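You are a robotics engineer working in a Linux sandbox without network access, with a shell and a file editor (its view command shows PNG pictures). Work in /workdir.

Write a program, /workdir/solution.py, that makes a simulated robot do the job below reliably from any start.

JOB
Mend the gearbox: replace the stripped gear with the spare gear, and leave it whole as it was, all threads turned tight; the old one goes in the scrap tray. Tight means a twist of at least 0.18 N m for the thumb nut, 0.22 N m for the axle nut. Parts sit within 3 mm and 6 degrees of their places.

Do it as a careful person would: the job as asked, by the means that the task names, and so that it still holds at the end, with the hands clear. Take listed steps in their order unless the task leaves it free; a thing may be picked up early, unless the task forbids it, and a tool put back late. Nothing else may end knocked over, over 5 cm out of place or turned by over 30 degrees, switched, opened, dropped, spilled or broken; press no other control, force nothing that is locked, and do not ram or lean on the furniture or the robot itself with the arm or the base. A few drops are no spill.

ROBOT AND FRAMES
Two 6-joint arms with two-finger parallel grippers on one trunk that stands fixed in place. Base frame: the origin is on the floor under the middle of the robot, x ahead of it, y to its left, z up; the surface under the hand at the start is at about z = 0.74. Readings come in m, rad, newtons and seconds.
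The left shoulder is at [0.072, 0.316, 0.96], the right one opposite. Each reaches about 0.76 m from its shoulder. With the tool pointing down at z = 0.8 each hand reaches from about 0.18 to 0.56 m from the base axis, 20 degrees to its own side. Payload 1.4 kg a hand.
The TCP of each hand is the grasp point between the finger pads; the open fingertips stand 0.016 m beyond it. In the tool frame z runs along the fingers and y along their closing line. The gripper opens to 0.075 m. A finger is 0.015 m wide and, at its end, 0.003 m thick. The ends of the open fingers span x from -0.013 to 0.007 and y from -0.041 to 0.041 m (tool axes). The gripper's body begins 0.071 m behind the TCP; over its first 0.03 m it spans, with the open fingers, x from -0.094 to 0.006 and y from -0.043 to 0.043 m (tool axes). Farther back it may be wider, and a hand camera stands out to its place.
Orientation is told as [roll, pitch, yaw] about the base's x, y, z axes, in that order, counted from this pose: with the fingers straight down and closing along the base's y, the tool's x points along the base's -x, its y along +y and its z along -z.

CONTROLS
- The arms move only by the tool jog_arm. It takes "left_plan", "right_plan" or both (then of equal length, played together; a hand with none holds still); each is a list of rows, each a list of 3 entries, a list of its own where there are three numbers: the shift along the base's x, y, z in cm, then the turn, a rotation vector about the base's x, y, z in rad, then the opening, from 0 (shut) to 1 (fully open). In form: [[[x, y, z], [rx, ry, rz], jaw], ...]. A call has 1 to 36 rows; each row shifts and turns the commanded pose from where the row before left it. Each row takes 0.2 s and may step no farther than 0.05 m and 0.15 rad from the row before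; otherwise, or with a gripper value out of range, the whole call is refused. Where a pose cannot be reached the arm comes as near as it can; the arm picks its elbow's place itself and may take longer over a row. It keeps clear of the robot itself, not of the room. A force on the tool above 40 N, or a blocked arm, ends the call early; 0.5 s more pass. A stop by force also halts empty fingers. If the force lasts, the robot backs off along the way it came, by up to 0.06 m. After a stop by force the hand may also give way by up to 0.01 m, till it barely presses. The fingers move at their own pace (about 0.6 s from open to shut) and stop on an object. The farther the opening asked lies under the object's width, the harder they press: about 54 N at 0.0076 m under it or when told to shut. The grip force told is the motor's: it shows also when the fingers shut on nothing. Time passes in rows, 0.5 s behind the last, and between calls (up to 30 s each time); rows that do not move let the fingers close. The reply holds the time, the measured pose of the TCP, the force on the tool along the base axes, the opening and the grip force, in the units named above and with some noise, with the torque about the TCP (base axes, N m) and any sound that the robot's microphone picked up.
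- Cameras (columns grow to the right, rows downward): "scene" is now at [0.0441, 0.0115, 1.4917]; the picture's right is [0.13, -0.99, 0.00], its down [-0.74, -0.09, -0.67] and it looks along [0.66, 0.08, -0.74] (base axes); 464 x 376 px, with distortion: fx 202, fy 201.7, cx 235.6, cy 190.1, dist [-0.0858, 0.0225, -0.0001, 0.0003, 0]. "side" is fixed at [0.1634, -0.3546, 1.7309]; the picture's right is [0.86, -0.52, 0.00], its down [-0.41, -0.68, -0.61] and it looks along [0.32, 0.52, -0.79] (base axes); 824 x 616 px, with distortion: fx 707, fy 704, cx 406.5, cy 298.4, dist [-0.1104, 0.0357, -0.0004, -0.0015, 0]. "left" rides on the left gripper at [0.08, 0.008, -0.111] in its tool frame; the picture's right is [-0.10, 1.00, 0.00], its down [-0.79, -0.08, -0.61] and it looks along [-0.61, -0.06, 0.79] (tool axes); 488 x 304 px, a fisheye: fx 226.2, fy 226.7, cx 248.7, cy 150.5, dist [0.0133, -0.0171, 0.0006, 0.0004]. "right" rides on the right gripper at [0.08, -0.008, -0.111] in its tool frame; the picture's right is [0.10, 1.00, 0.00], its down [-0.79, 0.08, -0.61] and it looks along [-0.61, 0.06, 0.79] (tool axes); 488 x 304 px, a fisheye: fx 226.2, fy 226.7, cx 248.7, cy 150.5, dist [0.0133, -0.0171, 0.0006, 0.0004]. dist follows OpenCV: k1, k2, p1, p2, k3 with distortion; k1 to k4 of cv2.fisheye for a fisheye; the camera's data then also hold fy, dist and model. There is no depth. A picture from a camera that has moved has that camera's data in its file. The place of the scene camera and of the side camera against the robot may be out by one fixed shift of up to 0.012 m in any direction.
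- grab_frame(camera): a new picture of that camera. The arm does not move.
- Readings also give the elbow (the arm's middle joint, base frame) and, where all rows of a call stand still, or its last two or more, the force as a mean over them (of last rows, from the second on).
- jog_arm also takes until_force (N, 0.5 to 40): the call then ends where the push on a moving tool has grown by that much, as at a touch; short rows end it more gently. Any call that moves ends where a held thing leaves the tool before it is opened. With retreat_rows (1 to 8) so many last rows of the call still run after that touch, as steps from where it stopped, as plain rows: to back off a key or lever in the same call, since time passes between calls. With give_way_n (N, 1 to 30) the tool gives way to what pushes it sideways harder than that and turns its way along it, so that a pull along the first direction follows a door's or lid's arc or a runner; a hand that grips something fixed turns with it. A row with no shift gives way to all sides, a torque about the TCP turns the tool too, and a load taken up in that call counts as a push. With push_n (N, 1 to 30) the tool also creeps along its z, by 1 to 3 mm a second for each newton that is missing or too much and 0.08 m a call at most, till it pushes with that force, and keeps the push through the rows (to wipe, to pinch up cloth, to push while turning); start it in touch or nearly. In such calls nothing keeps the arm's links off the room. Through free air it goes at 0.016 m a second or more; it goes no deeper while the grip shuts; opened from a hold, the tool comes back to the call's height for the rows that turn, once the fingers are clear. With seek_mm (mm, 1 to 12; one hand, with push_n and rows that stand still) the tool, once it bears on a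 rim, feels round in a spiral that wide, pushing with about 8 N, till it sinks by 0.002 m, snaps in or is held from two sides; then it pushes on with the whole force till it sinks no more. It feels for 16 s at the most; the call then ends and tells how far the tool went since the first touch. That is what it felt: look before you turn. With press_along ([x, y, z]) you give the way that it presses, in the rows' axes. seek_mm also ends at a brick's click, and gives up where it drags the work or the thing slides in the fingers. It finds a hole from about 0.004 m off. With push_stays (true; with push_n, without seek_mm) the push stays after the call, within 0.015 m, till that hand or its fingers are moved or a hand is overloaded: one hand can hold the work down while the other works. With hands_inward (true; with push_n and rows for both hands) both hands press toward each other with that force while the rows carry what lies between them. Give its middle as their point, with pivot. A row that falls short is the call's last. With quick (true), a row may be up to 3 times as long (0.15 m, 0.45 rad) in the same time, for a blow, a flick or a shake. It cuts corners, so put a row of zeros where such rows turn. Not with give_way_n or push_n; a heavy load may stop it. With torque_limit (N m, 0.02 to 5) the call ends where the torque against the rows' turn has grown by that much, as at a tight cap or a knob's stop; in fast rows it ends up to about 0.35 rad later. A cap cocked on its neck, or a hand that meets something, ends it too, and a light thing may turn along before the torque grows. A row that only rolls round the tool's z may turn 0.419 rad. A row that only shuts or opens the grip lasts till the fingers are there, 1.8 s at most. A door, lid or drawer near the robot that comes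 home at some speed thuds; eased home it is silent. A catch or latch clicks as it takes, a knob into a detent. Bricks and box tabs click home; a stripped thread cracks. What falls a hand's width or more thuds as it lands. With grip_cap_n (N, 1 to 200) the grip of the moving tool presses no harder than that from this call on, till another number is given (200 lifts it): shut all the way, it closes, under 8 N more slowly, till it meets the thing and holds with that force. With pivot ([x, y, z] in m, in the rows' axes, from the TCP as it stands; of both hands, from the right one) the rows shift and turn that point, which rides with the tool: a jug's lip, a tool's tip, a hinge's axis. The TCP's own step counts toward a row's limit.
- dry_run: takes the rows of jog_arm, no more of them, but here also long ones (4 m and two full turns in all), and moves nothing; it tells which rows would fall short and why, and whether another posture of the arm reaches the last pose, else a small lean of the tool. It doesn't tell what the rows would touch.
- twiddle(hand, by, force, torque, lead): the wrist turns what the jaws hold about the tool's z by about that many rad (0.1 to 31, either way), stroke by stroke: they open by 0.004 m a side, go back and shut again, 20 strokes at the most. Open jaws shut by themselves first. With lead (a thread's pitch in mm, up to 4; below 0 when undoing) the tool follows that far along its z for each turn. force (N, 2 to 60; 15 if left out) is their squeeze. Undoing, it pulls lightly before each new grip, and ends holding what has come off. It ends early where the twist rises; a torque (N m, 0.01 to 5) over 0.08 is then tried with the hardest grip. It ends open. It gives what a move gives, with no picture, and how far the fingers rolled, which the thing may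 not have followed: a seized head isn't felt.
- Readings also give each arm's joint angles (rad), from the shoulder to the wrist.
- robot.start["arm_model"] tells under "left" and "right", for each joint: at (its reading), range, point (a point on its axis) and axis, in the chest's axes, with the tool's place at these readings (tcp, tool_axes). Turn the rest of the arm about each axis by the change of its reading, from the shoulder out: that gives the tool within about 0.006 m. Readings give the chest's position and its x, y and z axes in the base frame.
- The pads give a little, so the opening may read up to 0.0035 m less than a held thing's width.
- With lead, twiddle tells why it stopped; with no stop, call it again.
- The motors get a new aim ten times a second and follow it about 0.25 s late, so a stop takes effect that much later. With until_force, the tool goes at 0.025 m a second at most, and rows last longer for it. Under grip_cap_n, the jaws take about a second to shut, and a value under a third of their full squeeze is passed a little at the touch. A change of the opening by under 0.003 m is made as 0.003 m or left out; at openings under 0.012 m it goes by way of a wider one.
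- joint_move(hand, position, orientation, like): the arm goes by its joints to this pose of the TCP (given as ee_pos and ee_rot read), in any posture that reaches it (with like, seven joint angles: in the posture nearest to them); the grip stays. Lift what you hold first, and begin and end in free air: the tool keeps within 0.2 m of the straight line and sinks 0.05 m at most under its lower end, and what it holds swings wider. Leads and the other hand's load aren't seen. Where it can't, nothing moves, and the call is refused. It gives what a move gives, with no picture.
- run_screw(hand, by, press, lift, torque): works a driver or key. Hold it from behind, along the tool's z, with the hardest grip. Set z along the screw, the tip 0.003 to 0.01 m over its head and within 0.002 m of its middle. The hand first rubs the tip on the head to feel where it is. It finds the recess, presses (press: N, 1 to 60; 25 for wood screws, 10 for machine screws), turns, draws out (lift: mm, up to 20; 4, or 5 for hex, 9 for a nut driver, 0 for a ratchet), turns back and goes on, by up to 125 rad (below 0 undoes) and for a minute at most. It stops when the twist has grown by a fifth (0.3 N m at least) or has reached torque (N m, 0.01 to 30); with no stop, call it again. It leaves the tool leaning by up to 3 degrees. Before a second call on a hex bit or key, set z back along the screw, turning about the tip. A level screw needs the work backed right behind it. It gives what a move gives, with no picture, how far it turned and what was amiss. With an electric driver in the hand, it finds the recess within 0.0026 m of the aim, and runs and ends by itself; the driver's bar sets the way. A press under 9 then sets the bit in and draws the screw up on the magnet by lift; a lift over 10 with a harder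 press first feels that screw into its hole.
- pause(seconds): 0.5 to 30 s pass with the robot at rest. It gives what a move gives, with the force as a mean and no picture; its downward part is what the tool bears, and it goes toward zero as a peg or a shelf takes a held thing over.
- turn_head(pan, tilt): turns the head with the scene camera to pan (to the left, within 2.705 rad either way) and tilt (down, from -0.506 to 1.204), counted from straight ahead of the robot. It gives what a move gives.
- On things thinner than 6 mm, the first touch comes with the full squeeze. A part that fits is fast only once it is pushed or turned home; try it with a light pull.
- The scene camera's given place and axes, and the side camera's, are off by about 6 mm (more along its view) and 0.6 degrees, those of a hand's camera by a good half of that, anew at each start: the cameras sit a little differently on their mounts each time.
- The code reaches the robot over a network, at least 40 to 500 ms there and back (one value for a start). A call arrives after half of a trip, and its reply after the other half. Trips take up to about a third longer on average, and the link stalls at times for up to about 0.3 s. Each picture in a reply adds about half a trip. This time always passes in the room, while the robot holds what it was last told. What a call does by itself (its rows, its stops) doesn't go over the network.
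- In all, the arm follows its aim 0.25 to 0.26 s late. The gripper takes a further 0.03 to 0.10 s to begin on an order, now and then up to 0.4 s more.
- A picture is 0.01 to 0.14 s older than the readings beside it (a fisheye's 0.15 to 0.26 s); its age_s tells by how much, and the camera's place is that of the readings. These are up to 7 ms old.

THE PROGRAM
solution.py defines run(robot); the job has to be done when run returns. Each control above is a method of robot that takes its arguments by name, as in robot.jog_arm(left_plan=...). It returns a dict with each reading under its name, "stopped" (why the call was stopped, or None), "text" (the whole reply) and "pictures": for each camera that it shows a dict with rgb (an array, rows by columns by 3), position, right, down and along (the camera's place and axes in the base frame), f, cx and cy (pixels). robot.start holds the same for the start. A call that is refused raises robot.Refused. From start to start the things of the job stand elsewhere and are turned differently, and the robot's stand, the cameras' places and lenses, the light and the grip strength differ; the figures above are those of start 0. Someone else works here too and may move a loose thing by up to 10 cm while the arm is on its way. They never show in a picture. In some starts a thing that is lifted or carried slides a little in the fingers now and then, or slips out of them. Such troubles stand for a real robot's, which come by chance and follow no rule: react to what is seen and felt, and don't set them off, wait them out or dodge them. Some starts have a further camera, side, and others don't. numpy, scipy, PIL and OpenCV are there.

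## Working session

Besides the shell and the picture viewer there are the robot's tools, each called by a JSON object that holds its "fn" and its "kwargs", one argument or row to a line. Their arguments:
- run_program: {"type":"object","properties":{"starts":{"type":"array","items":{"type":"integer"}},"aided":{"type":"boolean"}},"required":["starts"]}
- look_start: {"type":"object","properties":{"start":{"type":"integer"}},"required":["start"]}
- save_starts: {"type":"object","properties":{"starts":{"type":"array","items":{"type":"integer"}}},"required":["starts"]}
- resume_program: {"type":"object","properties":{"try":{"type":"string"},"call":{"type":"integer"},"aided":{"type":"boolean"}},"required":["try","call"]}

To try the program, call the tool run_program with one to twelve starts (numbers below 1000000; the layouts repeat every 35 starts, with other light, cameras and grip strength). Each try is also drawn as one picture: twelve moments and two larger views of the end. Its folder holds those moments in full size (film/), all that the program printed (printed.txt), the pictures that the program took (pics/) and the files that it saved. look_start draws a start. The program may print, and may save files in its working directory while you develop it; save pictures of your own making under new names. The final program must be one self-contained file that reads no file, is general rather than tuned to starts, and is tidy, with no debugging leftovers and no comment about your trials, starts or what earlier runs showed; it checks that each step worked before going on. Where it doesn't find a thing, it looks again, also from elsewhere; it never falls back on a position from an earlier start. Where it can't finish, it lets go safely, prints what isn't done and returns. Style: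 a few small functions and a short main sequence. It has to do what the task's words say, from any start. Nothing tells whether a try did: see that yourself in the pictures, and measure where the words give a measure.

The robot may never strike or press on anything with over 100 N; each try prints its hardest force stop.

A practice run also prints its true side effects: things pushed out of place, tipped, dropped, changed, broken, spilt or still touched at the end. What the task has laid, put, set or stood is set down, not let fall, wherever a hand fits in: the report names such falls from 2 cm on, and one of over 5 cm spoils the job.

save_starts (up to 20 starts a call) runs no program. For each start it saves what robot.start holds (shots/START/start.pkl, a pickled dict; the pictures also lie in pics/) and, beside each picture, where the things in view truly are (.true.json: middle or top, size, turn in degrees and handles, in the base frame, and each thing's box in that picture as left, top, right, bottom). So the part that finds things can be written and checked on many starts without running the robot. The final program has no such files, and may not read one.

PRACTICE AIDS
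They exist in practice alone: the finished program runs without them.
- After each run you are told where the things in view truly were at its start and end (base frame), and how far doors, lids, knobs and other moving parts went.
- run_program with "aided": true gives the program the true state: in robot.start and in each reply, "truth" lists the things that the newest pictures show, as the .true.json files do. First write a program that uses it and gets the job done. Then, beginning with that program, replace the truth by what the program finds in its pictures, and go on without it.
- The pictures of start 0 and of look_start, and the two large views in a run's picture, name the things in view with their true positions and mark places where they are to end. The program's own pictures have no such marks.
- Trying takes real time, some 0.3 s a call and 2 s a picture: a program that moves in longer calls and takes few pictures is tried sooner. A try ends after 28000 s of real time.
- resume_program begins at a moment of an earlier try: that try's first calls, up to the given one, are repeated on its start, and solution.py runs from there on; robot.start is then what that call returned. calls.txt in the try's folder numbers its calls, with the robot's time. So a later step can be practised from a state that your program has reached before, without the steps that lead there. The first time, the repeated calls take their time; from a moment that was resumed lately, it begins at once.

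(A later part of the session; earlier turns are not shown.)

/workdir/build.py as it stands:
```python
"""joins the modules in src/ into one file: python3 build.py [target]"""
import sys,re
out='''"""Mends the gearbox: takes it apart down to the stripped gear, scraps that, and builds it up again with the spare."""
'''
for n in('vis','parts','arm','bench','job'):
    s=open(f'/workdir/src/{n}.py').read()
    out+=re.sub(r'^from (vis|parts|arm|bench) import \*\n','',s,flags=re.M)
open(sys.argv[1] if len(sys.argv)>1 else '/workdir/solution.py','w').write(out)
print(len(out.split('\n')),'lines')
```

{"fn": "run_program", "kwargs": {
  "starts": [263,264,265,266,267,268,269,270,271,272,273,296],
  "aided": true
}}

```text
start 263: the program ran to its end; ended at 2922 s after 1360 calls; force stops 0; side effects: none; picture: runs/068_start263/film.png
truly, at the start (base frame, m): spare gear middle [0.595, 0.124, 0.754], turned 154.0 degrees; output gear middle [0.507, 0.35, 0.827], turned -90.0 degrees; drive wheel middle [0.507, 0.35, 0.854], turned -90.0 degrees; bearing bridge middle [0.507, 0.317, 0.809], turned -90.0 degrees; spacer middle [0.507, 0.35, 0.877], turned -90.0 degrees; thumb nut middle [0.507, 0.237, 0.821], turned -90.0 degrees; axle nut middle [0.507, 0.35, 0.891], turned -90.0 degrees; stripped gear middle [0.507, 0.307, 0.786], turned -90.0 degrees; scrap tray top [0.689, -0.165, 0.744], turned -105.0 degrees; scrap tray middle [0.689, -0.165, 0.754], turned -105.0 degrees
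truly, at the end (base frame, m): spare gear middle [0.507, 0.307, 0.786], turned 125.0 degrees; output gear middle [0.507, 0.35, 0.827], turned -90.0 degrees; drive wheel middle [0.481, 0.52, 0.758], turned -29.0 degrees; bearing bridge middle [0.507, 0.317, 0.809], turned -90.0 degrees; spacer middle [0.399, 0.4, 0.744], turned -77.0 degrees; thumb nut middle [0.507, 0.398, 0.822], turned 4.0 degrees; thumb nut middle [0.507, 0.237, 0.821], turned -71.0 degrees; axle nut middle [0.378, 0.34, 0.749], turned -168.0 degrees; stripped gear middle [0.682, -0.167, 0.758], turned -30.0 degrees; scrap tray top [0.689, -0.165, 0.744], turned -105.0 degrees; leaflet middle [0.849, 0.175, 0.873], turned -82.0 degrees
TWISTS: near peak 0.47 floor 0.06 past seat 25 slope 0.017 twist 0.42 | axle peak 0.44 floor 0.06 past seat 12 slope 0.037 twist 0.46 | far peak 0.45 floor 0.07 past seat 26 slope 0.016 twist 0.42

start 264: the program ran to its end; ended at 2902 s after 1345 calls; force stops 0; side effects: none; picture: runs/068_start264/film.png
truly, at the start (base frame, m): spare gear middle [0.539, 0.047, 0.754], turned -142.0 degrees; output gear middle [0.457, 0.3, 0.827], turned -90.0 degrees; drive wheel middle [0.457, 0.3, 0.854], turned -90.0 degrees; bearing bridge middle [0.457, 0.267, 0.809], turned -90.0 degrees; spacer middle [0.457, 0.3, 0.877], turned -90.0 degrees; thumb nut middle [0.457, 0.348, 0.821], turned -90.0 degrees; thumb nut middle [0.457, 0.187, 0.821], turned -90.0 degrees; axle nut middle [0.457, 0.3, 0.891], turned -90.0 degrees; stripped gear middle [0.457, 0.257, 0.786], turned -90.0 degrees; scrap tray top [0.491, -0.196, 0.744], turned -66.0 degrees; scrap tray middle [0.491, -0.196, 0.754], turned -66.0 degrees; leaflet middle [0.788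, 0.234, 0.873], turned -90.0 degrees
truly, at the end (base frame, m): spare gear middle [0.457, 0.257, 0.786], turned -126.0 degrees; output gear middle [0.457, 0.3, 0.827], turned -90.0 degrees; drive wheel middle [0.462, 0.481, 0.758], turned 84.0 degrees; bearing bridge middle [0.457, 0.267, 0.809], turned -90.0 degrees; spacer middle [0.337, 0.259, 0.744], turned 57.0 degrees; thumb nut middle [0.457, 0.348, 0.822], turned 16.0 degrees; thumb nut middle [0.457, 0.187, 0.821], turned 72.0 degrees; axle nut middle [0.341, 0.358, 0.749], turned 109.0 degrees; stripped gear middle [0.494, -0.193, 0.758], turned -30.0 degrees; scrap tray top [0.491, -0.196, 0.744], turned -66.0 degrees; scrap tray middle [0.491, -0.196, 0.754], turned -66.0 degrees; leaflet middle [0.788, 0.234, 0.873], turned -90.0 degrees
TWISTS: near peak 0.48 floor 0.07 past seat 26 slope 0.017 twist 0.43 | axle peak 0.50 floor 0.09 past seat 12 slope 0.044 twist 0.51 | far peak 0.44 floor 0.06 past seat 31 slope 0.009 twist 0.29

start 265: the program ran to its end; ended at 3614 s after 1492 calls; force stops 0; side effects: none; picture: runs/068_start265/film.png
truly, at the start (base frame, m): spare gear middle [0.4, 0.271, 0.754], turned -35.0 degrees; output gear middle [0.507, 0.3, 0.827], turned -90.0 degrees; drive wheel middle [0.507, 0.3, 0.854], turned -90.0 degrees; bearing bridge middle [0.507, 0.267, 0.809], turned -90.0 degrees; spacer middle [0.507, 0.3, 0.877], turned -90.0 degrees; thumb nut middle [0.507, 0.187, 0.821], turned -90.0 degrees; axle nut middle [0.507, 0.3, 0.891], turned -90.0 degrees; stripped gear middle [0.507, 0.257, 0.786], turned -90.0 degrees; scrap tray top [0.652, -0.146, 0.744], turned -122.0 degrees; scrap tray middle [0.652, -0.146, 0.754], turned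 -122.0 degrees; leaflet middle [0.827, 0.182, 0.873], turned -83.0 degrees
truly, at the end (base frame, m): spare gear middle [0.507, 0.257, 0.786], turned -93.0 degrees; output gear middle [0.507, 0.3, 0.827], turned -88.0 degrees; drive wheel middle [0.482, 0.481, 0.758], turned 25.0 degrees; bearing bridge middle [0.507, 0.267, 0.809], turned -90.0 degrees; spacer middle [0.398, 0.362, 0.744], turned -113.0 degrees; thumb nut middle [0.507, 0.348, 0.822], turned -59.0 degrees; thumb nut middle [0.507, 0.187, 0.821], turned 68.0 degrees; axle nut middle [0.378, 0.3, 0.749], turned -106.0 degrees; stripped gear middle [0.656, -0.143, 0.758], turned -16.0 degrees; scrap tray top [0.652, -0.146, 0.744], turned -122.0 degrees; leaflet middle [0.827, 0.182, 0.873], turned -83.0 degrees; scrap tray middle [0.652, -0.146, 0.754], turned -122.0 degrees
Trouble: the bridge left the fingers.
TWISTS: near peak 0.43 floor 0.05 past seat 29 slope 0.014 twist 0.41 | axle peak 0.55 floor 0.08 past seat 14 slope 0.029 twist 0.42 | far peak 0.47 floor 0.06 past seat 28 slope 0.015 twist 0.40

start 266: the program ran to its end; ended at 5910 s after 2932 calls; force stops 0; side effects: none; picture: runs/068_start266/film.png
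truly, at the start (base frame, m): spare gear middle [0.631, 0.232, 0.754], turned 122.0 degrees; output gear middle [0.457, 0.35, 0.827], turned -90.0 degrees; drive wheel middle [0.457, 0.35, 0.854], turned -90.0 degrees; bearing bridge middle [0.457, 0.317, 0.809], turned -90.0 degrees; spacer middle [0.457, 0.35, 0.877], turned -90.0 degrees; thumb nut middle [0.457, 0.237, 0.821], turned -90.0 degrees; axle nut middle [0.457, 0.35, 0.891], turned -90.0 degrees; stripped gear middle [0.457, 0.307, 0.786], turned -90.0 degrees; scrap tray top [0.607, 0.019, 0.744], turned -154.0 degrees; scrap tray middle [0.607, 0.019, 0.754], turned -154.0 degrees
truly, at the end (base frame, m): spare gear middle [0.457, 0.307, 0.786], turned 165.0 degrees; output gear middle [0.457, 0.35, 0.827], turned -94.0 degrees; drive wheel middle [0.463, 0.517, 0.758], turned -40.0 degrees; bearing bridge middle [0.457, 0.317, 0.809], turned -90.0 degrees; spacer middle [0.36, 0.283, 0.744], turned -68.0 degrees; thumb nut middle [0.457, 0.398, 0.822], turned -38.0 degrees; thumb nut middle [0.457, 0.237, 0.821], turned -65.0 degrees; axle nut middle [0.34, 0.398, 0.749], turned 153.0 degrees; stripped gear middle [0.607, 0.018, 0.758], turned -47.0 degrees; scrap tray top [0.61, 0.017, 0.744], turned -155.0 degrees; scrap tray middle [0.61, 0.017, 0.754], turned -155.0 degrees; leaflet middle [0.838, 0.153, 0.873], turned -89.0 degrees
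Trouble: the spacer left the fingers.
Trouble: something is in the way of the fingers.
For now, the spacer is nowhere to be had.
For now, the spacer is nowhere to be had.
For now, the spacer is nowhere to be had.
For now, the spacer is nowhere to be had.
For now, the spacer is nowhere to be had.
Trouble: something is in the way of the fingers.
Trouble: the fingers missed the spacer.
For now, the spacer is nowhere to be had.
Trouble: the spacer is nowhere to be had.
Trouble: the fingers missed the spacer.
Trouble: the fingers missed the spacer.
TWISTS: near peak 0.47 floor 0.07 past seat 26 slope 0.014 twist 0.37 | axle peak 0.46 floor 0.08 past seat 14 slope 0.033 twist 0.45 | far peak 0.50 floor 0.09 past seat 22 slope 0.017 twist 0.39

start 267: the program ran to its end; ended at 2943 s after 1357 calls; force stops 0; side effects: none; picture: runs/068_start267/film.png
truly, at the start (base frame, m): spare gear middle [0.628, 0.185, 0.754], turned 32.0 degrees; output gear middle [0.507, 0.3, 0.827], turned -90.0 degrees; drive wheel middle [0.507, 0.3, 0.854], turned -90.0 degrees; bearing bridge middle [0.507, 0.267, 0.809], turned -90.0 degrees; spacer middle [0.507, 0.3, 0.877], turned -90.0 degrees; thumb nut middle [0.507, 0.187, 0.821], turned -90.0 degrees; axle nut middle [0.507, 0.3, 0.891], turned -90.0 degrees; stripped gear middle [0.507, 0.257, 0.786], turned -90.0 degrees; scrap tray top [0.615, -0.064, 0.744], turned -5.0 degrees; scrap tray middle [0.615, -0.064, 0.754], turned -5.0 degrees
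truly, at the end (base frame, m): spare gear middle [0.507, 0.257, 0.786], turned -54.0 degrees; output gear middle [0.507, 0.3, 0.827], turned -90.0 degrees; drive wheel middle [0.482, 0.482, 0.758], turned 23.0 degrees; bearing bridge middle [0.507, 0.267, 0.809], turned -90.0 degrees; spacer middle [0.398, 0.241, 0.744], turned 69.0 degrees; thumb nut middle [0.507, 0.348, 0.822], turned 0.0 degrees; thumb nut middle [0.507, 0.187, 0.821], turned 170.0 degrees; axle nut middle [0.379, 0.316, 0.749], turned 128.0 degrees; stripped gear middle [0.615, -0.066, 0.758], turned -12.0 degrees; scrap tray top [0.615, -0.064, 0.744], turned -5.0 degrees; scrap tray middle [0.615, -0.064, 0.754], turned -5.0 degrees
Trouble: the bridge left the fingers.
TWISTS: near peak 0.43 floor 0.09 past seat 22 slope 0.016 twist 0.35 | axle peak 0.57 floor 0.08 past seat 14 slope 0.033 twist 0.47 | far peak 0.44 floor 0.07 past seat 30 slope 0.011 twist 0.32

start 268: the program ran to its end; ended at 3020 s after 1421 calls; force stops 0; side effects: none; picture: runs/068_start268/film.png
truly, at the start (base frame, m): spare gear middle [0.619, 0.079, 0.754], turned 50.0 degrees; output gear middle [0.507, 0.25, 0.827], turned -90.0 degrees; drive wheel middle [0.507, 0.25, 0.854], turned -90.0 degrees; bearing bridge middle [0.507, 0.217, 0.809], turned -90.0 degrees; spacer middle [0.507, 0.25, 0.877], turned -90.0 degrees; thumb nut middle [0.507, 0.298, 0.821], turned -90.0 degrees; thumb nut middle [0.507, 0.137, 0.821], turned -90.0 degrees; axle nut middle [0.507, 0.25, 0.891], turned -90.0 degrees; stripped gear middle [0.507, 0.207, 0.786], turned -90.0 degrees; scrap tray top [0.605, -0.082, 0.744], turned 47.0 degrees; scrap tray middle [0.605, -0.082, 0.754],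 turned 47.0 degrees
truly, at the end (base frame, m): spare gear middle [0.507, 0.207, 0.786], turned 90.0 degrees; output gear middle [0.507, 0.25, 0.827], turned -90.0 degrees; drive wheel middle [0.483, 0.42, 0.758], turned 16.0 degrees; bearing bridge middle [0.507, 0.217, 0.809], turned -90.0 degrees; spacer middle [0.378, 0.258, 0.744], turned -130.0 degrees; thumb nut middle [0.507, 0.298, 0.822], turned 17.0 degrees; thumb nut middle [0.507, 0.137, 0.821], turned 12.0 degrees; axle nut middle [0.4, 0.321, 0.749], turned 147.0 degrees; stripped gear middle [0.613, -0.085, 0.758], turned -172.0 degrees; scrap tray top [0.605, -0.082, 0.744], turned 47.0 degrees; leaflet middle [0.868, 0.165, 0.873], turned -81.0 degrees; scrap tray middle [0.605, -0.082, 0.754], turned 47.0 degrees
TWISTS: near peak 0.47 floor 0.07 past seat 23 slope 0.018 twist 0.42 | axle peak 0.58 floor 0.08 past seat 14 slope 0.038 twist 0.53 | far peak 0.46 floor 0.06 past seat 29 slope 0.011 twist 0.32

start 269: the program ran to its end; ended at 3466 s after 1392 calls; force stops 0; side effects: none; picture: runs/068_start269/film.png
truly, at the start (base frame, m): spare gear middle [0.582, 0.112, 0.754], turned -63.0 degrees; output gear middle [0.507, 0.25, 0.827], turned -90.0 degrees; drive wheel middle [0.507, 0.25, 0.854], turned -90.0 degrees; bearing bridge middle [0.507, 0.217, 0.809], turned -90.0 degrees; spacer middle [0.507, 0.25, 0.877], turned -90.0 degrees; thumb nut middle [0.507, 0.298, 0.821], turned -90.0 degrees; thumb nut middle [0.507, 0.137, 0.821], turned -90.0 degrees; axle nut middle [0.507, 0.25, 0.891], turned -90.0 degrees; stripped gear middle [0.507, 0.207, 0.786], turned -90.0 degrees; scrap tray top [0.52, -0.306, 0.744], turned -84.0 degrees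; scrap tray middle [0.52, -0.306, 0.754], turned -84.0 degrees
truly, at the end (base frame, m): spare gear middle [0.507, 0.207, 0.786], turned -162.0 degrees; output gear middle [0.507, 0.25, 0.827], turned -90.0 degrees; drive wheel middle [0.482, 0.421, 0.758], turned 16.0 degrees; bearing bridge middle [0.508, 0.218, 0.809], turned -90.0 degrees; spacer middle [0.377, 0.263, 0.744], turned 64.0 degrees; thumb nut middle [0.507, 0.298, 0.822], turned 5.0 degrees; thumb nut middle [0.507, 0.137, 0.821], turned 13.0 degrees; axle nut middle [0.396, 0.319, 0.749], turned 6.0 degrees; stripped gear middle [0.526, -0.302, 0.758], turned -7.0 degrees; scrap tray top [0.52, -0.306, 0.744], turned -84.0 degrees; scrap tray middle [0.52, -0.306, 0.754], turned -84.0 degrees; leaflet middle [0.792, 0.06, 0.873], turned -74.0 degrees
Trouble: the spacer left the fingers.
TWISTS: near peak 0.38 floor 0.08 past seat 24 slope 0.014 twist 0.33 | axle peak 0.69 floor 0.08 past seat 18 slope 0.036 twist 0.65 | far peak 0.46 floor 0.07 past seat 23 slope 0.018 twist 0.41

start 270: the program ran to its end; ended at 2891 s after 1345 calls; force stops 0; side effects: none; picture: runs/068_start270/film.png
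truly, at the start (base frame, m): spare gear middle [0.546, 0.277, 0.754], turned -91.0 degrees; output gear middle [0.457, 0.35, 0.827], turned -90.0 degrees; drive wheel middle [0.457, 0.35, 0.854], turned -90.0 degrees; bearing bridge middle [0.457, 0.317, 0.809], turned -90.0 degrees; spacer middle [0.457, 0.35, 0.877], turned -90.0 degrees; thumb nut middle [0.457, 0.398, 0.821], turned -90.0 degrees; thumb nut middle [0.457, 0.237, 0.821], turned -90.0 degrees; axle nut middle [0.457, 0.35, 0.891], turned -90.0 degrees; stripped gear middle [0.457, 0.307, 0.786], turned -90.0 degrees; scrap tray top [0.483, -0.12, 0.744], turned -109.0 degrees; scrap tray middle [0.483, -0.12, 0.754], turned -109.0 degrees
truly, at the end (base frame, m): spare gear middle [0.457, 0.307, 0.786], turned 90.0 degrees; output gear middle [0.457, 0.35, 0.827], turned -90.0 degrees; drive wheel middle [0.464, 0.521, 0.758], turned 28.0 degrees; bearing bridge middle [0.458, 0.317, 0.809], turned -90.0 degrees; spacer middle [0.358, 0.284, 0.744], turned 89.0 degrees; thumb nut middle [0.457, 0.398, 0.822], turned -42.0 degrees; thumb nut middle [0.457, 0.237, 0.821], turned -73.0 degrees; axle nut middle [0.36, 0.438, 0.749], turned -32.0 degrees; stripped gear middle [0.484, -0.119, 0.758], turned -5.0 degrees; scrap tray top [0.483, -0.12, 0.744], turned -109.0 degrees; leaflet middle [0.762, 0.235, 0.873], turned -104.0 degrees; scrap tray middle [0.483, -0.12, 0.754], turned -109.0 degrees
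Trouble: something is in the way of the fingers.
TWISTS: near peak 0.50 floor 0.07 past seat 24 slope 0.018 twist 0.44 | axle peak 0.57 floor 0.06 past seat 14 slope 0.039 twist 0.54 | far peak 0.45 floor 0.05 past seat 27 slope 0.015 twist 0.40

start 271: the program ran to its end; ended at 3144 s after 1508 calls; force stops 0; side effects: none; picture: runs/068_start271/film.png
truly, at the start (base frame, m): spare gear middle [0.617, 0.124, 0.754], turned 61.0 degrees; output gear middle [0.507, 0.25, 0.827], turned -90.0 degrees; drive wheel middle [0.507, 0.25, 0.854], turned -90.0 degrees; bearing bridge middle [0.507, 0.217, 0.809], turned -90.0 degrees; spacer middle [0.507, 0.25, 0.877], turned -90.0 degrees; thumb nut middle [0.507, 0.298, 0.821], turned -90.0 degrees; thumb nut middle [0.507, 0.137, 0.821], turned -90.0 degrees; axle nut middle [0.507, 0.25, 0.891], turned -90.0 degrees; stripped gear middle [0.507, 0.207, 0.786], turned -90.0 degrees; scrap tray top [0.722, -0.186, 0.744], turned -76.0 degrees; scrap tray middle [0.722, -0.186, 0.754], turned -76.0 degrees; leaflet middle [0.828, 0.192, 0.873], turned -99.0 degrees
truly, at the end (base frame, m): spare gear middle [0.507, 0.207, 0.786], turned -55.0 degrees; output gear middle [0.507, 0.25, 0.827], turned -90.0 degrees; drive wheel middle [0.482, 0.423, 0.758], turned 16.0 degrees; bearing bridge middle [0.508, 0.218, 0.809], turned -90.0 degrees; spacer middle [0.402, 0.187, 0.744], turned 104.0 degrees; thumb nut middle [0.507, 0.298, 0.822], turned -29.0 degrees; thumb nut middle [0.507, 0.137, 0.821], turned -21.0 degrees; axle nut middle [0.38, 0.247, 0.749], turned 89.0 degrees; stripped gear middle [0.709, -0.188, 0.758], turned -44.0 degrees; scrap tray top [0.722, -0.186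, 0.744], turned -76.0 degrees; leaflet middle [0.828, 0.192, 0.873], turned -99.0 degrees
TWISTS: near peak 0.44 floor 0.08 past seat 24 slope 0.016 twist 0.38 | axle peak 0.61 floor 0.09 past seat 15 slope 0.039 twist 0.58 | far peak 0.50 floor 0.07 past seat 24 slope 0.019 twist 0.45

start 272: the program ran to its end; ended at 2943 s after 1366 calls; force stops 0; side effects: none; picture: runs/068_start272/film.png
truly, at the start (base frame, m): spare gear middle [0.369, 0.21, 0.754], turned -133.0 degrees; output gear middle [0.507, 0.25, 0.827], turned -90.0 degrees; drive wheel middle [0.507, 0.25, 0.854], turned -90.0 degrees; bearing bridge middle [0.507, 0.217, 0.809], turned -90.0 degrees; spacer middle [0.507, 0.25, 0.877], turned -90.0 degrees; thumb nut middle [0.507, 0.298, 0.821], turned -90.0 degrees; thumb nut middle [0.507, 0.137, 0.821], turned -90.0 degrees; axle nut middle [0.507, 0.25, 0.891], turned -90.0 degrees; stripped gear middle [0.507, 0.207, 0.786], turned -90.0 degrees; scrap tray top [0.56, -0.273, 0.744], turned -85.0 degrees; scrap tray middle [0.56, -0.273, 0.754], turned -85.0 degrees; leaflet middle [0.803, 0.115, 0.873], turned -77.0 degrees
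truly, at the end (base frame, m): spare gear middle [0.507, 0.207, 0.786], turned -162.0 degrees; output gear middle [0.507, 0.25, 0.827], turned -89.0 degrees; drive wheel middle [0.485, 0.42, 0.758], turned 16.0 degrees; bearing bridge middle [0.507, 0.217, 0.809], turned -90.0 degrees; spacer middle [0.398, 0.177, 0.744], turned 102.0 degrees; thumb nut middle [0.507, 0.298, 0.822], turned 14.0 degrees; thumb nut middle [0.507, 0.137, 0.821], turned 64.0 degrees; axle nut middle [0.379, 0.28, 0.749], turned 89.0 degrees; stripped gear middle [0.562, -0.27, 0.758], turned -19.0 degrees; scrap tray top [0.56, -0.273, 0.744], turned -85.0 degrees; scrap tray middle [0.56, -0.273, 0.754], turned -85.0 degrees; leaflet middle [0.803, 0.115, 0.873], turned -77.0 degrees
TWISTS: near peak 0.46 floor 0.08 past seat 24 slope 0.016 twist 0.38 | axle peak 0.45 floor 0.08 past seat 12 slope 0.036 twist 0.43 | far peak 0.43 floor 0.06 past seat 28 slope 0.013 twist 0.37

start 273: the program ran to its end; ended at 2958 s after 1413 calls; force stops 0; side effects: none; picture: runs/068_start273/film.png
truly, at the start (base frame, m): spare gear middle [0.632, 0.095, 0.754], turned 170.0 degrees; output gear middle [0.507, 0.25, 0.827], turned -90.0 degrees; drive wheel middle [0.507, 0.25, 0.854], turned -90.0 degrees; bearing bridge middle [0.507, 0.217, 0.809], turned -90.0 degrees; spacer middle [0.507, 0.25, 0.877], turned -90.0 degrees; thumb nut middle [0.507, 0.298, 0.821], turned -90.0 degrees; thumb nut middle [0.507, 0.137, 0.821], turned -90.0 degrees; axle nut middle [0.507, 0.25, 0.891], turned -90.0 degrees; stripped gear middle [0.507, 0.207, 0.786], turned -90.0 degrees; scrap tray top [0.645, -0.184, 0.744], turned -73.0 degrees; scrap tray middle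 [0.645, -0.184, 0.754], turned -73.0 degrees
truly, at the end (base frame, m): spare gear middle [0.507, 0.207, 0.786], turned -163.0 degrees; output gear middle [0.507, 0.25, 0.827], turned -90.0 degrees; drive wheel middle [0.484, 0.421, 0.758], turned 16.0 degrees; bearing bridge middle [0.507, 0.217, 0.809], turned -90.0 degrees; spacer middle [0.401, 0.182, 0.744], turned 74.0 degrees; thumb nut middle [0.507, 0.298, 0.822], turned 59.0 degrees; thumb nut middle [0.507, 0.137, 0.821], turned 65.0 degrees; axle nut middle [0.379, 0.263, 0.749], turned -112.0 degrees; stripped gear middle [0.647, -0.182, 0.758], turned -176.0 degrees; scrap tray top [0.645, -0.184, 0.744], turned -73.0 degrees; scrap tray middle [0.645, -0.184, 0.754], turned -73.0 degrees
TWISTS: near peak 0.45 floor 0.06 past seat 27 slope 0.016 twist 0.43 | axle peak 0.52 floor 0.08 past seat 12 slope 0.049 twist 0.59 | far peak 0.45 floor 0.07 past seat 23 slope 0.017 twist 0.40

start 296: the program ran to its end; ended at 3120 s after 1473 calls; force stops 0; side effects: none; picture: runs/068_start296/film.png
truly, at the start (base frame, m): spare gear middle [0.516, -0.016, 0.754], turned 25.0 degrees; output gear middle [0.507, 0.3, 0.827], turned -90.0 degrees; drive wheel middle [0.507, 0.3, 0.854], turned -90.0 degrees; bearing bridge middle [0.507, 0.267, 0.809], turned -90.0 degrees; spacer middle [0.507, 0.3, 0.877], turned -90.0 degrees; thumb nut middle [0.507, 0.348, 0.821], turned -90.0 degrees; thumb nut middle [0.507, 0.187, 0.821], turned -90.0 degrees; axle nut middle [0.507, 0.3, 0.891], turned -90.0 degrees; stripped gear middle [0.507, 0.257, 0.786], turned -90.0 degrees; scrap tray top [0.539, -0.163, 0.744], turned -122.0 degrees; scrap tray middle [0.539, -0.163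, 0.754], turned -122.0 degrees
truly, at the end (base frame, m): spare gear middle [0.507, 0.257, 0.786], turned 17.0 degrees; output gear middle [0.507, 0.3, 0.827], turned -90.0 degrees; drive wheel middle [0.482, 0.482, 0.758], turned -5.0 degrees; bearing bridge middle [0.507, 0.267, 0.809], turned -90.0 degrees; spacer middle [0.417, 0.382, 0.744], turned -169.0 degrees; thumb nut middle [0.507, 0.348, 0.822], turned 18.0 degrees; thumb nut middle [0.507, 0.187, 0.821], turned -140.0 degrees; axle nut middle [0.375, 0.286, 0.749], turned -61.0 degrees; stripped gear middle [0.53, -0.162, 0.758], turned -90.0 degrees; scrap tray top [0.539, -0.163, 0.744], turned -122.0 degrees; scrap tray middle [0.539, -0.163, 0.754], turned -122.0 degrees; leaflet middle [0.867, 0.086, 0.873], turned -99.0 degrees
Trouble: the bridge left the fingers.
Trouble: the bridge left the fingers.
Trouble: the near thumb nut left the fingers.
TWISTS: near peak 0.45 floor 0.09 past seat 20 slope 0.019 twist 0.38 | axle peak 0.49 floor 0.10 past seat 12 slope 0.037 twist 0.46 | far peak 0.47 floor 0.07 past seat 24 slope 0.018 twist 0.43
```

```bash
cd /workdir; python3 build.py; cmp solution.py attic/solution_065.py
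```

```text
1952 lines
```

```bash
cd /workdir; grep -nE "^(Trouble|For now|<< (makeshift|inspect|hover_over)|>> put_)" runs/068_start266/trace.txt | cut -c1-230 | head -90
```

```text
33:>> put_aside axle nut
79:>> put_aside spacer
94:Trouble: the spacer left the fingers.
97:>> put_aside spacer
105:<< inspect False  None [(array([640., 253., 744.]), -10.0, 0)]
131:<< inspect False cpu 3.1 None [(array([640., 253., 744.]), -10.0, 0)]
141:<< inspect False  None [(array([640., 253., 744.]), -10.0, 0)]
149:<< inspect False cpu 1.0 None [(array([640., 253., 744.]), -10.0, 0)]
159:<< inspect False cpu 2.8 None [(array([640., 253., 744.]), -10.0, 0)]
169:<< inspect False cpu 1.4 None [(array([640., 253., 744.]), -10.0, 0)]
179:<< inspect False  None [(array([640., 253., 744.]), -10.0, 0)]
189:<< inspect False  None [(array([640., 253., 744.]), -10.0, 0)]
198:<< inspect False  None [(array([640., 253., 744.]), -10.0, 0)]
200:<< makeshift left [645.9 214.1 758. ] yaw -45 lean 47 w 29 False 
212:<< makeshift None 
213:<< hover_over None cpu 1.2
214:<< makeshift left [510.5 213.4 758.7] yaw -15 lean 11 w 29 False 
228:<< makeshift left [637.6 202.9 758. ] yaw -58 lean 47 w 29 False 
242:<< makeshift left [647.6 212.  758. ] yaw -50 lean 47 w 29 False 
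255:<< hover_over None cpu 3.3
259:<< makeshift left [642.5 254.1 761.1] yaw 30 lean 38 w 29 False 
278:<< makeshift None cpu 11.1
279:<< hover_over None cpu 12.5
280:<< makeshift left [653.9 218.9 758. ] yaw -30 lean 47 w 29 False 
298:<< makeshift left [680.2 134.4 758. ] yaw -29 lean 47 w 29 False 
320:<< hover_over None cpu 2.4
321:<< makeshift left [630.5 209.7 758. ] yaw -75 lean 47 w 29 False 
341:<< makeshift left [634.9 146.7 758.8] yaw -5 lean 38 w 29 False 
355:<< makeshift None cpu 9.9
356:<< hover_over None cpu 12.4
357:<< makeshift None 
358:<< hover_over None 
362:<< makeshift left [639.5 254.1 761.1] yaw 30 lean 38 w 29 False 
383:<< hover_over None cpu 1.5
384:<< makeshift left [567.7 234.5 758.8] yaw 30 lean 38 w 29 False 
408:<< makeshift left [662.7 183.7 758.8] yaw -12 lean 38 w 29 False 
430:<< hover_over None cpu 4.1
431:<< makeshift left [633.4 264.3 758. ] yaw 60 lean 47 w 29 False 
451:<< makeshift left [705.6 225.4 758. ] yaw -4 lean 47 w 29 False 
471:<< makeshift left [721.1 325.2 758. ] yaw 6 lean 47 w 29 False 
483:<< hover_over None cpu 5.0
484:<< makeshift left [647.9 221.9 758. ] yaw -30 lean 47 w 29 False 
502:<< makeshift left [658.8 163.7 758.8] yaw -14 lean 38 w 29 False 
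524:<< makeshift None cpu 7.3
525:<< hover_over None cpu 9.7
529:<< makeshift None cpu 1.0
530:<< hover_over None cpu 1.0
531:<< makeshift left [665.9 209.9 758. ] yaw -30 lean 47 w 29 False 
544:<< makeshift None 
545:<< hover_over None cpu 1.4
546:<< makeshift None 
547:<< hover_over None 
558:<< makeshift left [640.6 254.2 761.1] yaw 30 lean 38 w 29 False 
576:<< makeshift left [695.9 195.6 758. ] yaw -16 lean 47 w 29 False 
598:<< hover_over None cpu 4.3
599:<< makeshift left [631.1 262.5 761.1] yaw 60 lean 38 w 29 False 
615:<< makeshift left [650.7 243.4 758.8] yaw 13 lean 38 w 29 False 
633:<< makeshift left [692.7 189.3 758. ] yaw -4 lean 47 w 29 False 
655:<< hover_over None cpu 5.2
656:<< makeshift left [630.5 209.7 758. ] yaw -75 lean 47 w 29 False 
674:<< makeshift left [646.5 136.  758.8] yaw -17 lean 38 w 29 False 
696:<< hover_over None cpu 2.7
700:<< makeshift left [669.1 207.  758.8] yaw -0 lean 38 w 29 False 
721:<< hover_over None cpu 1.2
722:<< makeshift left [581.7 264.4 759.2] yaw 105 lean 20 w 29 False 
732:<< makeshift left [640.9 254.9 758.8] yaw 33 lean 38 w 29 False 
750:<< makeshift left [691.8 199.5 758. ] yaw -7 lean 47 w 29 False 
772:<< hover_over None cpu 4.1
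773:<< makeshift left [647.9 221.9 758. ] yaw -30 lean 47 w 29 False 
791:<< makeshift left [690.3 120.5 758. ] yaw -22 lean 47 w 29 False 
813:<< hover_over None cpu 2.6
814:<< makeshift left [634.1 262.5 761.1] yaw 60 lean 38 w 29 False 
828:<< makeshift left [649.  252.5 761.1] yaw 15 lean 38 w 29 False 
850:<< makeshift left [724.6 340.1 758. ] yaw -3 lean 47 w 29 False 
862:<< hover_over None cpu 4.6
867:<< makeshift left [642.5 254.1 761.1] yaw 30 lean 38 w 29 False 
888:<< hover_over None cpu 1.6
889:<< makeshift left [669.1 201.  758.8] yaw -0 lean 38 w 29 False 
911:<< hover_over None cpu 1.3
912:<< makeshift left [586.4 269.3 758.7] yaw 105 lean 11 w 29 False 
922:<< makeshift left [640.9 255.  761.1] yaw 31 lean 38 w 29 False 
944:<< hover_over None cpu 3.1
945:<< makeshift left [651.2 223.3 758.8] yaw -15 lean 38 w 29 False 
963:<< makeshift left [675.1 168.1 758.8] yaw -10 lean 38 w 29 False 
985:<< hover_over None cpu 2.5
986:<< makeshift left [627.5 209.7 758. ] yaw -75 lean 47 w 29 False 
1006:<< makeshift left [646.8 125.1 758.8] yaw -20 lean 38 w 29 False 
1028:<< hover_over None cpu 3.6
1032:<< makeshift left [642.5 254.1 761.1] yaw 30 lean 38 w 29 False 
1045:<< makeshift left [649.6 237.1 758.8] yaw -6 lean 38 w 29 False 
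```

```bash
cd /workdir; grep -n -B14 -A3 "^Trouble" runs/068_start270/trace.txt | cut -c1-220
```

```text
349->> upright_poses stripped gear
350-412 t1024  move l  tcp [-156.1 -184.6  103.9] yaw -30 miss [1.2 1.  1.8] F [-1.   0.4 -0.9] w 48.3 
351-413 t1028  move l  tcp [-161.2 -183.    99.1] yaw -67 miss [-1.  -0.9 -3.4] F [-0.5 -0.9  1.5] w 48.3 
352-414 t1030  move l  tcp [-162.4 -181.8   66.9] yaw -67 miss [-2.2  0.3 -1.8] F [-0.6 -0.4  3.3] w 48.3 
353-416 t1030  fit l err [  4.2  10.7  -4.  -18.3  39.4  45.9] box 0.14   
354-416 t1030  fit l err [  8.    8.   -1.8 -30.4  73.8  38.2] box 0.53   
355-416 t1030  fit l err [  8.5   8.4  -2.1 -31.2  73.3  37. ] box 0.53 stripped gear 97/0.55  (array([301. , 161.5]), -65) [(array([298., 166., 754.]), -66.0, 0)]
356-416 t1030  fit l err [  8.9   8.7  -2.  -31.5  74.2  36.2] box 0.53 stripped gear 97/0.55  (array([301.3, 161.5]), -65) [(array([298., 166., 754.]), -66.0, 0)]
357-<< sight True 
358-<< hover_over left [299.1 166.4 773.7] yaw -65 lean 42 w 27 True 
359-417 t1034  move l  tcp [-147.8 -187.9   40.3] yaw -66 miss [10.1 -5.9  6.6] F [-1.   1.4  7.4] w 48.0 
360-418 t1036  move l  tcp [-148.2 -187.9   40.2] yaw -66 miss [ 9.7 -5.9  6.4] F [ 0.2 -1.4  6.2] w 48.3 
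361-419 t1038  move l  tcp [-148.2 -188.    40.1] yaw -66 miss [ 9.7 -6.   6.4] F [-0.4 -1.3  7.7] w 48.0 
362-420 t1040  move l  tcp [-146.6 -188.    62.3] yaw -66 miss [1.6 0.1 2.2] F [-0.1 -0.5 -2.6] w 48.3 
363:Trouble: something is in the way of the fingers.
364->> free_hands
365->> scrap stripped gear
366->> withdraw
```

```bash
cd /workdir; sed -n '79,135p' runs/068_start266/trace.txt | cut -c1-210; echo ...; sed -n '257,280p' runs/068_start266/trace.txt | cut -c1-230; echo; grep -nE "^(Trouble|For now|>> put_|>> scrap|<< inspect True)" runs/068_start266/trace.txt | cut -c1-200
```

```text
>> put_aside spacer
106 t283  move l  tcp [-118.8 -125.1  103.4] yaw 12 miss [-0.2  1.6  1.4] F [ 0.6  0.4 -1.5] w 50.2 
107 t288  move l  tcp [ -1.4   0.7 176.3] yaw 90 miss [-1.4  0.7 -2.1] F [-4.8 -1.1 -0.4] w 50.2 
109 t289  fit l err [  9.6  -5.2  -1.9  -3.2  62.3 -68.5] box 0.77   
110 t292  move l  tcp [  1.3   1.9 150.8] yaw 90 miss [ 1.3  1.9 -0.5] F [ 0.4 -0.7  1.5] w 50.2 
111 t293  nudge [-1.3 -1.9]  tcp [ -0.5   0.3 151.9] yaw 90
112 t295  grip 0 w 27.8  tcp [ -0.5   0.1 152.1] yaw 90 
>> lift_off
113 t297  move l  off [-1.9 -0.2 24.  -0.8  7.3  0.4] miss [-1.2 -0.2 -1.1] F [ 0.3 -0.3 -2.8] w 27.8 
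114 t297  fit l err [  9.9  -4.7  -3.4  -7.4  63.3 -67.8] box 0.8 spacer 64/0.67 hand [ 0.  -0.  18.8] [3.6 0.6] off [-1.7 -0.5 22.7 -5.2  7.3  1.2]  [(array([455., 350., 900.]), -90.0, 1)]
   hold spacer 45/0.73 [-0.4 -0.3 18.8] [-6.9  7.2] off [ -1.4  -0.   22.7 -15.7   0.7   1.1] 0 [(array([455., 350., 900.]), -90.0, 1)]
>> park
<< free_spot [460.4 159.9 740.1] up [  1.  -0. 100.] yaw 165 
115 t300  move l  off [ -2.3   0.2  38.6 -17.3  -3.2   2.8] miss [-1.   0.2 -0.8] F [-0.4  0.3 -3. ] w 27.8 
117 t306  move l  tcp [   2.6 -122.1  132.9] yaw -31 miss [-0.9 67.9 69. ] F [-0.5 -0.7 -0.2] w 0.0 
Trouble: the spacer left the fingers.
>> free_hands
119 t308  grip 40 w 40.0  tcp [   2.7 -121.7  132.9] yaw -31 
>> put_aside spacer
>> fetch spacer
>> stray_poses spacer
>> inspect spacer
121 t313  move l  tcp [  -2.6 -129.9  154.1] yaw 30 miss [ 1.  -2.9 -0.3] F [4.5 0.1 0.1] w 75.1 
123 t314  fit l err [ 11.1   2.7  -2.4   0.2  69.6 -73. ] box 0.74   
124 t318  move l  tcp [  -1.3 -118.   154.4] yaw -51 miss [ 0.6 -0.4 -0.1] F [ 3.9 -1.   0.8] w 75.1 
126 t319  fit l err [ 13.5   2.6  -3.4   5.7  63.5 -64.4] box 0.77   
<< inspect False  None [(array([640., 253., 744.]), -10.0, 0)]
128 t322  move l  tcp [   2.2 -115.1  156.4] yaw -50 miss [-0.4  2.1 -0.9] F [-3.1  0.1 -0.7] w 75.1 
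129 t325  move l  tcp [-14.6   0.  219.6] yaw 0 miss [ 5.4  0.  -0.4] F [2.4 0.3 0.1] w 75.1 
131 t326  fit l err [ 10.4  -4.4  -2.7   5.9  60.4 -70.2] box 0.77   
133 t332  move l  tcp [ 28.7 -81.7 219. ] yaw 86 miss [-1.3 -1.7 -1. ] F [-5.4  0.  -2.8] w 75.1 
135 t332  fit l err [ 10.6   0.4  -1.7  -6.5  73.1 -63.3] box 0.77   
137 t339  move l  tcp [-118.5 -150.9  223.1] yaw -29 miss [ 1.5 -0.9  3.1] F [ 2.  -1.   1.1] w 75.1 
139 t340  fit l err [ 12.4   4.   -3.7  11.6  64.1 -67.3] box 0.76   
141 t344  move l  tcp [-180.2 -101.   223.7] yaw -0 miss [-0.2 -1.   3.7] F [ 2.3 -0.9  1.4] w 75.1 
143 t345  fit l err [ 13.8   2.4  -2.2   4.   68.4 -72.4] box 0.74   
145 t348  move l  tcp [-151.3   49.8  216.7] yaw 46 miss [-1.3 -0.2 -3.3] F [-1.3 -1.2 -1.3] w 75.1 
147 t349  fit l err [  9.3  -7.4  -2.4  -4.2  68.6 -71.9] box 0.68   
149 t357  move l  tcp [ 28.2  83.1 219.3] yaw -86 miss [-1.8  3.1 -0.7] F [-4.4 -1.7 -1.8] w 75.1 
151 t358  fit l err [  8.3  -7.1  -1.8  -9.9  51.1 -66.2] box 0.71   
153 t362  move l  tcp [-170.    79.9  224. ] yaw -92 miss [ 0.  -0.1  4. ] F [2.3 1.1 1.4] w 75.1 
155 t363  fit l err [  6.  -11.3  -2.4 -18.8  49.8 -65. ] box 0.72   
>> inspect spacer
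163 t375  move l  tcp [  82.1 -275.5  102.6] yaw 17 miss [-1.4 -0.7  0.1] F [-3.9  3.  -0.6] w 75.1 
164 t377  move l  tcp [  84.8 -275.6   84.6] yaw 17 miss [ 1.2 -0.8  0.7] F [-0.1 -1.   0.9] w 75.1 
166 t378  fit l err [  6.2 -13.6  -1.7 -12.7  51.7 -64.4] box 0.1   
166 t378  fit l err [ 39.1 -21.3  23.3 -90.1 119.1 -17.2] box 0.14   
166 t378  fit l err [ 15.7 -14.4  -5.9   5.6 123.9 103.3] box 0.02   
167 t380  move l  tcp [  83.6 -273.8   97.4] yaw 17 miss [-1.6  1.3 -5. ] F [ 0.2  0.4 -1.7] w 75.1 
168 t385  move l  tcp [  97.2 -240.2  102.1] yaw -63 miss [-0.5  1.5 -0.4] F [-4.4  1.8 -1.1] w 75.1 
169 t387  move l  tcp [  99.5 -242.9   90.3] yaw -63 miss [ 1.9 -1.2  2.5] F [0.  0.6 1. ] w 75.1 
171 t388  fit l err [  6.  -11.3  -2.4 -18.8  49.8 -65. ] box None   
<< inspect False cpu 3.1 None [(array([640., 253., 744.]), -10.0, 0)]
>> inspect spacer
172 t392  move l  tcp [  97.8 -242.3   97. ] yaw -63 miss [-1.8  0.5 -5.4] F [ 0.1  0.6 -1.1] w 75.1 
173 t395  move l  tcp [ 176.5 -125.1  102.8] yaw -7 miss [-0.6 -0.2  0.3] F [-5.4  0.7 -0.2] w 75.1 
174 t398  move l  tcp [ 178.5 -126.    63.5] yaw -7 miss [ 1.4 -1.1  3.6] F [-1.3  0.3  1.4] w 75.1 
...
257 t552  move l  tcp [-20.6  -0.1 220.4] yaw 0 miss [-0.6 -0.1  0.4] F [2.9 0.  0.2] w 75.1 
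259 t554  fit l err [ 10.3  -4.2  -2.6   3.1  58.6 -70.1] box 0.77   
<< makeshift left [642.5 254.1 761.1] yaw 30 lean 38 w 29 False 
260 t559  move l  tcp [184.9 -98.  103.6] yaw 30 miss [-0.2 -1.8  1.2] F [-4.   1.6  0.3] w 38.9 
261 t561  move l  tcp [186.3 -96.6  59.4] yaw 30 miss [ 1.2 -0.3  3.3] F [-0.1 -0.2  1.3] w 38.9 
263 t562  fit l err [ 10.3  -4.2  -2.6   3.1  58.6 -70.1] box None   
263 t562  fit l err [ 10.2  -3.9  -2.3   3.7  58.6 -70. ] box None spacer 8/0.01  (array([643.9, 253.9]), 0) [(array([640., 253., 744.]), -10.0, 0)]
263 t562  fit l err [ 10.3  -4.2  -2.6   3.1  58.6 -70.1] box None spacer 0/0.00  (array([643.9, 253.9]), 0) [(array([640., 253., 744.]), -10.0, 0)]
263 t562  fit l err [ 10.5  -4.   -1.9   3.8  55.8 -68.7] box None spacer 50/0.23  (array([705.2, 194.3]), 0) [(array([640., 253., 744.]), -10.0, 0)]
263 t562  fit l err [ 10.2  -4.3  -2.2   4.2  56.1 -69.3] box None spacer 50/0.23  (array([704.1, 194.2]), 0) [(array([640., 253., 744.]), -10.0, 0)]
263 t562  fit l err [ 11.3  -4.7  -6.4   1.3  71.6 -72.6] box None spacer 30/0.35  (array([764.5, 245. ]), 0) [(array([640., 253., 744.]), -10.0, 0)]
263 t562  fit l err [ 11.2  -4.5  -5.8   1.6  69.5 -71.8] box None spacer 29/0.35  (array([767.2, 246.4]), 0) [(array([640., 253., 744.]), -10.0, 0)]
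263 t562  fit l err [ 11.4  -4.6  -4.5   7.1  67.3 -69.5] box None spacer 38/0.30  (array([767.9, 160.9]), 0) [(array([640., 253., 744.]), -10.0, 0)]
263 t562  fit l err [ 11.4  -4.7  -4.3   6.8  66.8 -69.7] box None spacer 37/0.31  (array([768.5, 160.2]), 0) [(array([640., 253., 744.]), -10.0, 0)]
263 t562  fit l err [ 10.2  -3.9  -2.3   3.7  58.6 -70. ] box None spacer 8/0.01  (array([643.9, 253.9]), 0) [(array([640., 253., 744.]), -10.0, 0)]
263 t562  fit l err [ 10.3  -4.2  -2.6   3.1  58.6 -70.1] box None spacer 0/0.00  (array([643.9, 253.9]), 0) [(array([640., 253., 744.]), -10.0, 0)]
263 t562  fit l err [ 10.5  -4.   -1.9   3.8  55.8 -68.7] box None spacer 50/0.23  (array([705.2, 194.3]), 0) [(array([640., 253., 744.]), -10.0, 0)]
263 t562  fit l err [ 10.2  -4.3  -2.2   4.2  56.1 -69.3] box None spacer 50/0.23  (array([704.1, 194.2]), 0) [(array([640., 253., 744.]), -10.0, 0)]
263 t562  fit l err [ 11.3  -4.7  -6.4   1.3  71.6 -72.6] box None spacer 30/0.35  (array([764.5, 245. ]), 0) [(array([640., 253., 744.]), -10.0, 0)]
263 t562  fit l err [ 11.2  -4.5  -5.8   1.6  69.5 -71.8] box None spacer 29/0.35  (array([767.2, 246.4]), 0) [(array([640., 253., 744.]), -10.0, 0)]
<< sight True 
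<< makeshift None cpu 11.1
<< hover_over None cpu 12.5
<< makeshift left [653.9 218.9 758. ] yaw -30 lean 47 w 29 False 

33:>> put_aside axle nut
79:>> put_aside spacer
94:Trouble: the spacer left the fingers.
97:>> put_aside spacer
1156:Trouble: something is in the way of the fingers.
1158:>> put_aside spacer
1169:<< inspect True cpu 4.7 [668.8 229.8 740. ] up [  0.  -0. 100.] yaw -122 [(array([640., 253., 744.]), -10.0, 0)]
1272:For now, the spacer is nowhere to be had.
1275:>> put_aside wheel
1301:>> put_aside spacer
1313:<< inspect True cpu 2.8 [640.9 232.8 748.1] up [ 57. -15.  80.] yaw 133 [(array([640., 253., 744.]), -10.0, 0)]
1360:<< inspect True cpu 3.2 [456.3 479.1 747.5] up [39. 25. 89.] yaw -172 [(array([640., 253., 744.]), -10.0, 0)]
1394:<< inspect True cpu 5.3 [482.4 530.7 751.4] up [65. 34. 69.] yaw 19 [(array([640., 253., 744.]), -10.0, 0)]
1420:For now, the spacer is nowhere to be had.
1423:>> put_aside near thumb nut
1474:>> put_aside spacer
1486:<< inspect True cpu 2.8 [664.6 251.2 740. ] up [  0.   0. 100.] yaw 0 [(array([640., 253., 744.]), -10.0, 0)]
1559:<< inspect True cpu 5.3 [459.  481.2 754.1] up [-18.  84.  51.] yaw 100 [(array([640., 253., 744.]), -10.0, 0)]
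1600:<< inspect True cpu 3.1 [482.4 528.7 749.8] up [55. 23. 80.] yaw -172 [(array([640., 253., 744.]), -10.0, 0)]
1618:For now, the spacer is nowhere to be had.
1621:>> put_aside far thumb nut
1716:>> put_aside spacer
1760:<< inspect True cpu 2.6 [453.2 488.7 751.7] up [ 74. -45.  49.] yaw -34 [(array([640., 253., 744.]), -10.0, 0)]
1794:<< inspect True cpu 3.0 [483.5 534.3 754.2] up [79. 39. 47.] yaw 20 [(array([640., 253., 744.]), -10.0, 0)]
1820:For now, the spacer is nowhere to be had.
1823:>> put_aside bridge
1849:>> put_aside spacer
1861:<< inspect True cpu 3.3 [450.5 483.4 751.2] up [ 73. -43.  53.] yaw 146 [(array([640., 253., 744.]), -10.0, 0)]
1899:<< inspect True cpu 2.6 [646.9 226.4 740. ] up [  0.   0. 100.] yaw -0 [(array([640., 253., 744.]), -10.0, 0)]
1958:<< inspect True cpu 3.1 [453.1 488.8 751.7] up [ 74. -46.  50.] yaw 145 [(array([640., 253., 744.]), -10.0, 0)]
1972:<< inspect True cpu 2.9 [664.  244.1 742.8] up [33. -2. 94.] yaw 1 [(array([640., 253., 744.]), -10.0, 0)]
2005:<< inspect True cpu 3.2 [453.5 487.1 753.4] up [ 16. -89.  44.] yaw 98 [(array([640., 253., 744.]), -10.0, 0)]
2017:For now, the spacer is nowhere to be had.
2020:>> put_aside output gear
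2046:>> put_aside spacer
2058:<< inspect True cpu 5.2 [460.3 481.  752.5] up [-2. 82. 57.] yaw -89 [(array([640., 253., 744.]), -10.0, 0)]
2084:<< inspect True cpu 3.3 [459.3 481.4 753.1] up [-20.  82.  53.] yaw -80 [(array([640., 253., 744.]), -10.0, 0)]
2097:<< inspect True cpu 4.8 [563.9  92.2 750.8] up [ 43. -71.  56.] yaw -55 [(array([640., 253., 744.]), -10.0, 0)]
2110:Trouble: something is in the way of the fingers.
2112:>> put_aside spacer
2150:<< inspect True cpu 4.4 [541.1  66.5 784.7] up [ 36. -73.  58.] yaw 119 [(array([640., 253., 744.]), -10.0, 0)]
2166:Trouble: the fingers missed the spacer.
2168:>> put_aside spacer
2202:<< inspect True cpu 5.4 [450.9 487.7 752.7] up [ 77. -47.  43.] yaw -34 [(array([640., 253., 744.]), -10.0, 0)]
2235:<< inspect True cpu 3.0 [620.1 263.  740. ] up [  0.   0. 100.] yaw 0 [(array([640., 253., 744.]), -10.0, 0)]
2273:For now, the spacer is nowhere to be had.
2276:>> scrap stripped gear
2347:>> put_on spare gear
2443:>> put_on output gear
2522:>> put_on bridge
2581:>> put_on far thumb nut
2702:>> put_on near thumb nut
2801:>> put_on wheel
2851:>> put_on spacer
2896:<< inspect True cpu 3.0 [644.7 228.3 740. ] up [  0.  -0. 100.] yaw -177 [(array([640., 253., 744.]), -10.0, 0)]
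2971:Trouble: the spacer is nowhere to be had.
2973:>> put_on spacer
2986:<< inspect True cpu 3.4 [652.8 238.9 740. ] up [  0.   0. 100.] yaw 177 [(array([640., 253., 744.]), -10.0, 0)]
3047:<< inspect True cpu 4.0 [637.3 224.9 740. ] up [  0.  -0. 100.] yaw -118 [(array([640., 253., 744.]), -10.0, 0)]
3069:Trouble: the fingers missed the spacer.
3071:>> put_on spacer
3083:<< inspect True cpu 4.4 [598.  248.1 749.2] up [ 48. -15.  87.] yaw -50 [(array([640., 253., 744.]), -10.0, 0)]
3100:Trouble: the fingers missed the spacer.
3102:>> put_on spacer
3114:<< inspect True cpu 2.5 [638.5 258.2 740. ] up [  0.   0. 100.] yaw -0 [(array([640., 253., 744.]), -10.0, 0)]
3204:>> put_on axle nut
3297:>> put_aside axle nut
3347:>> put_aside spacer
3374:>> put_aside wheel
```

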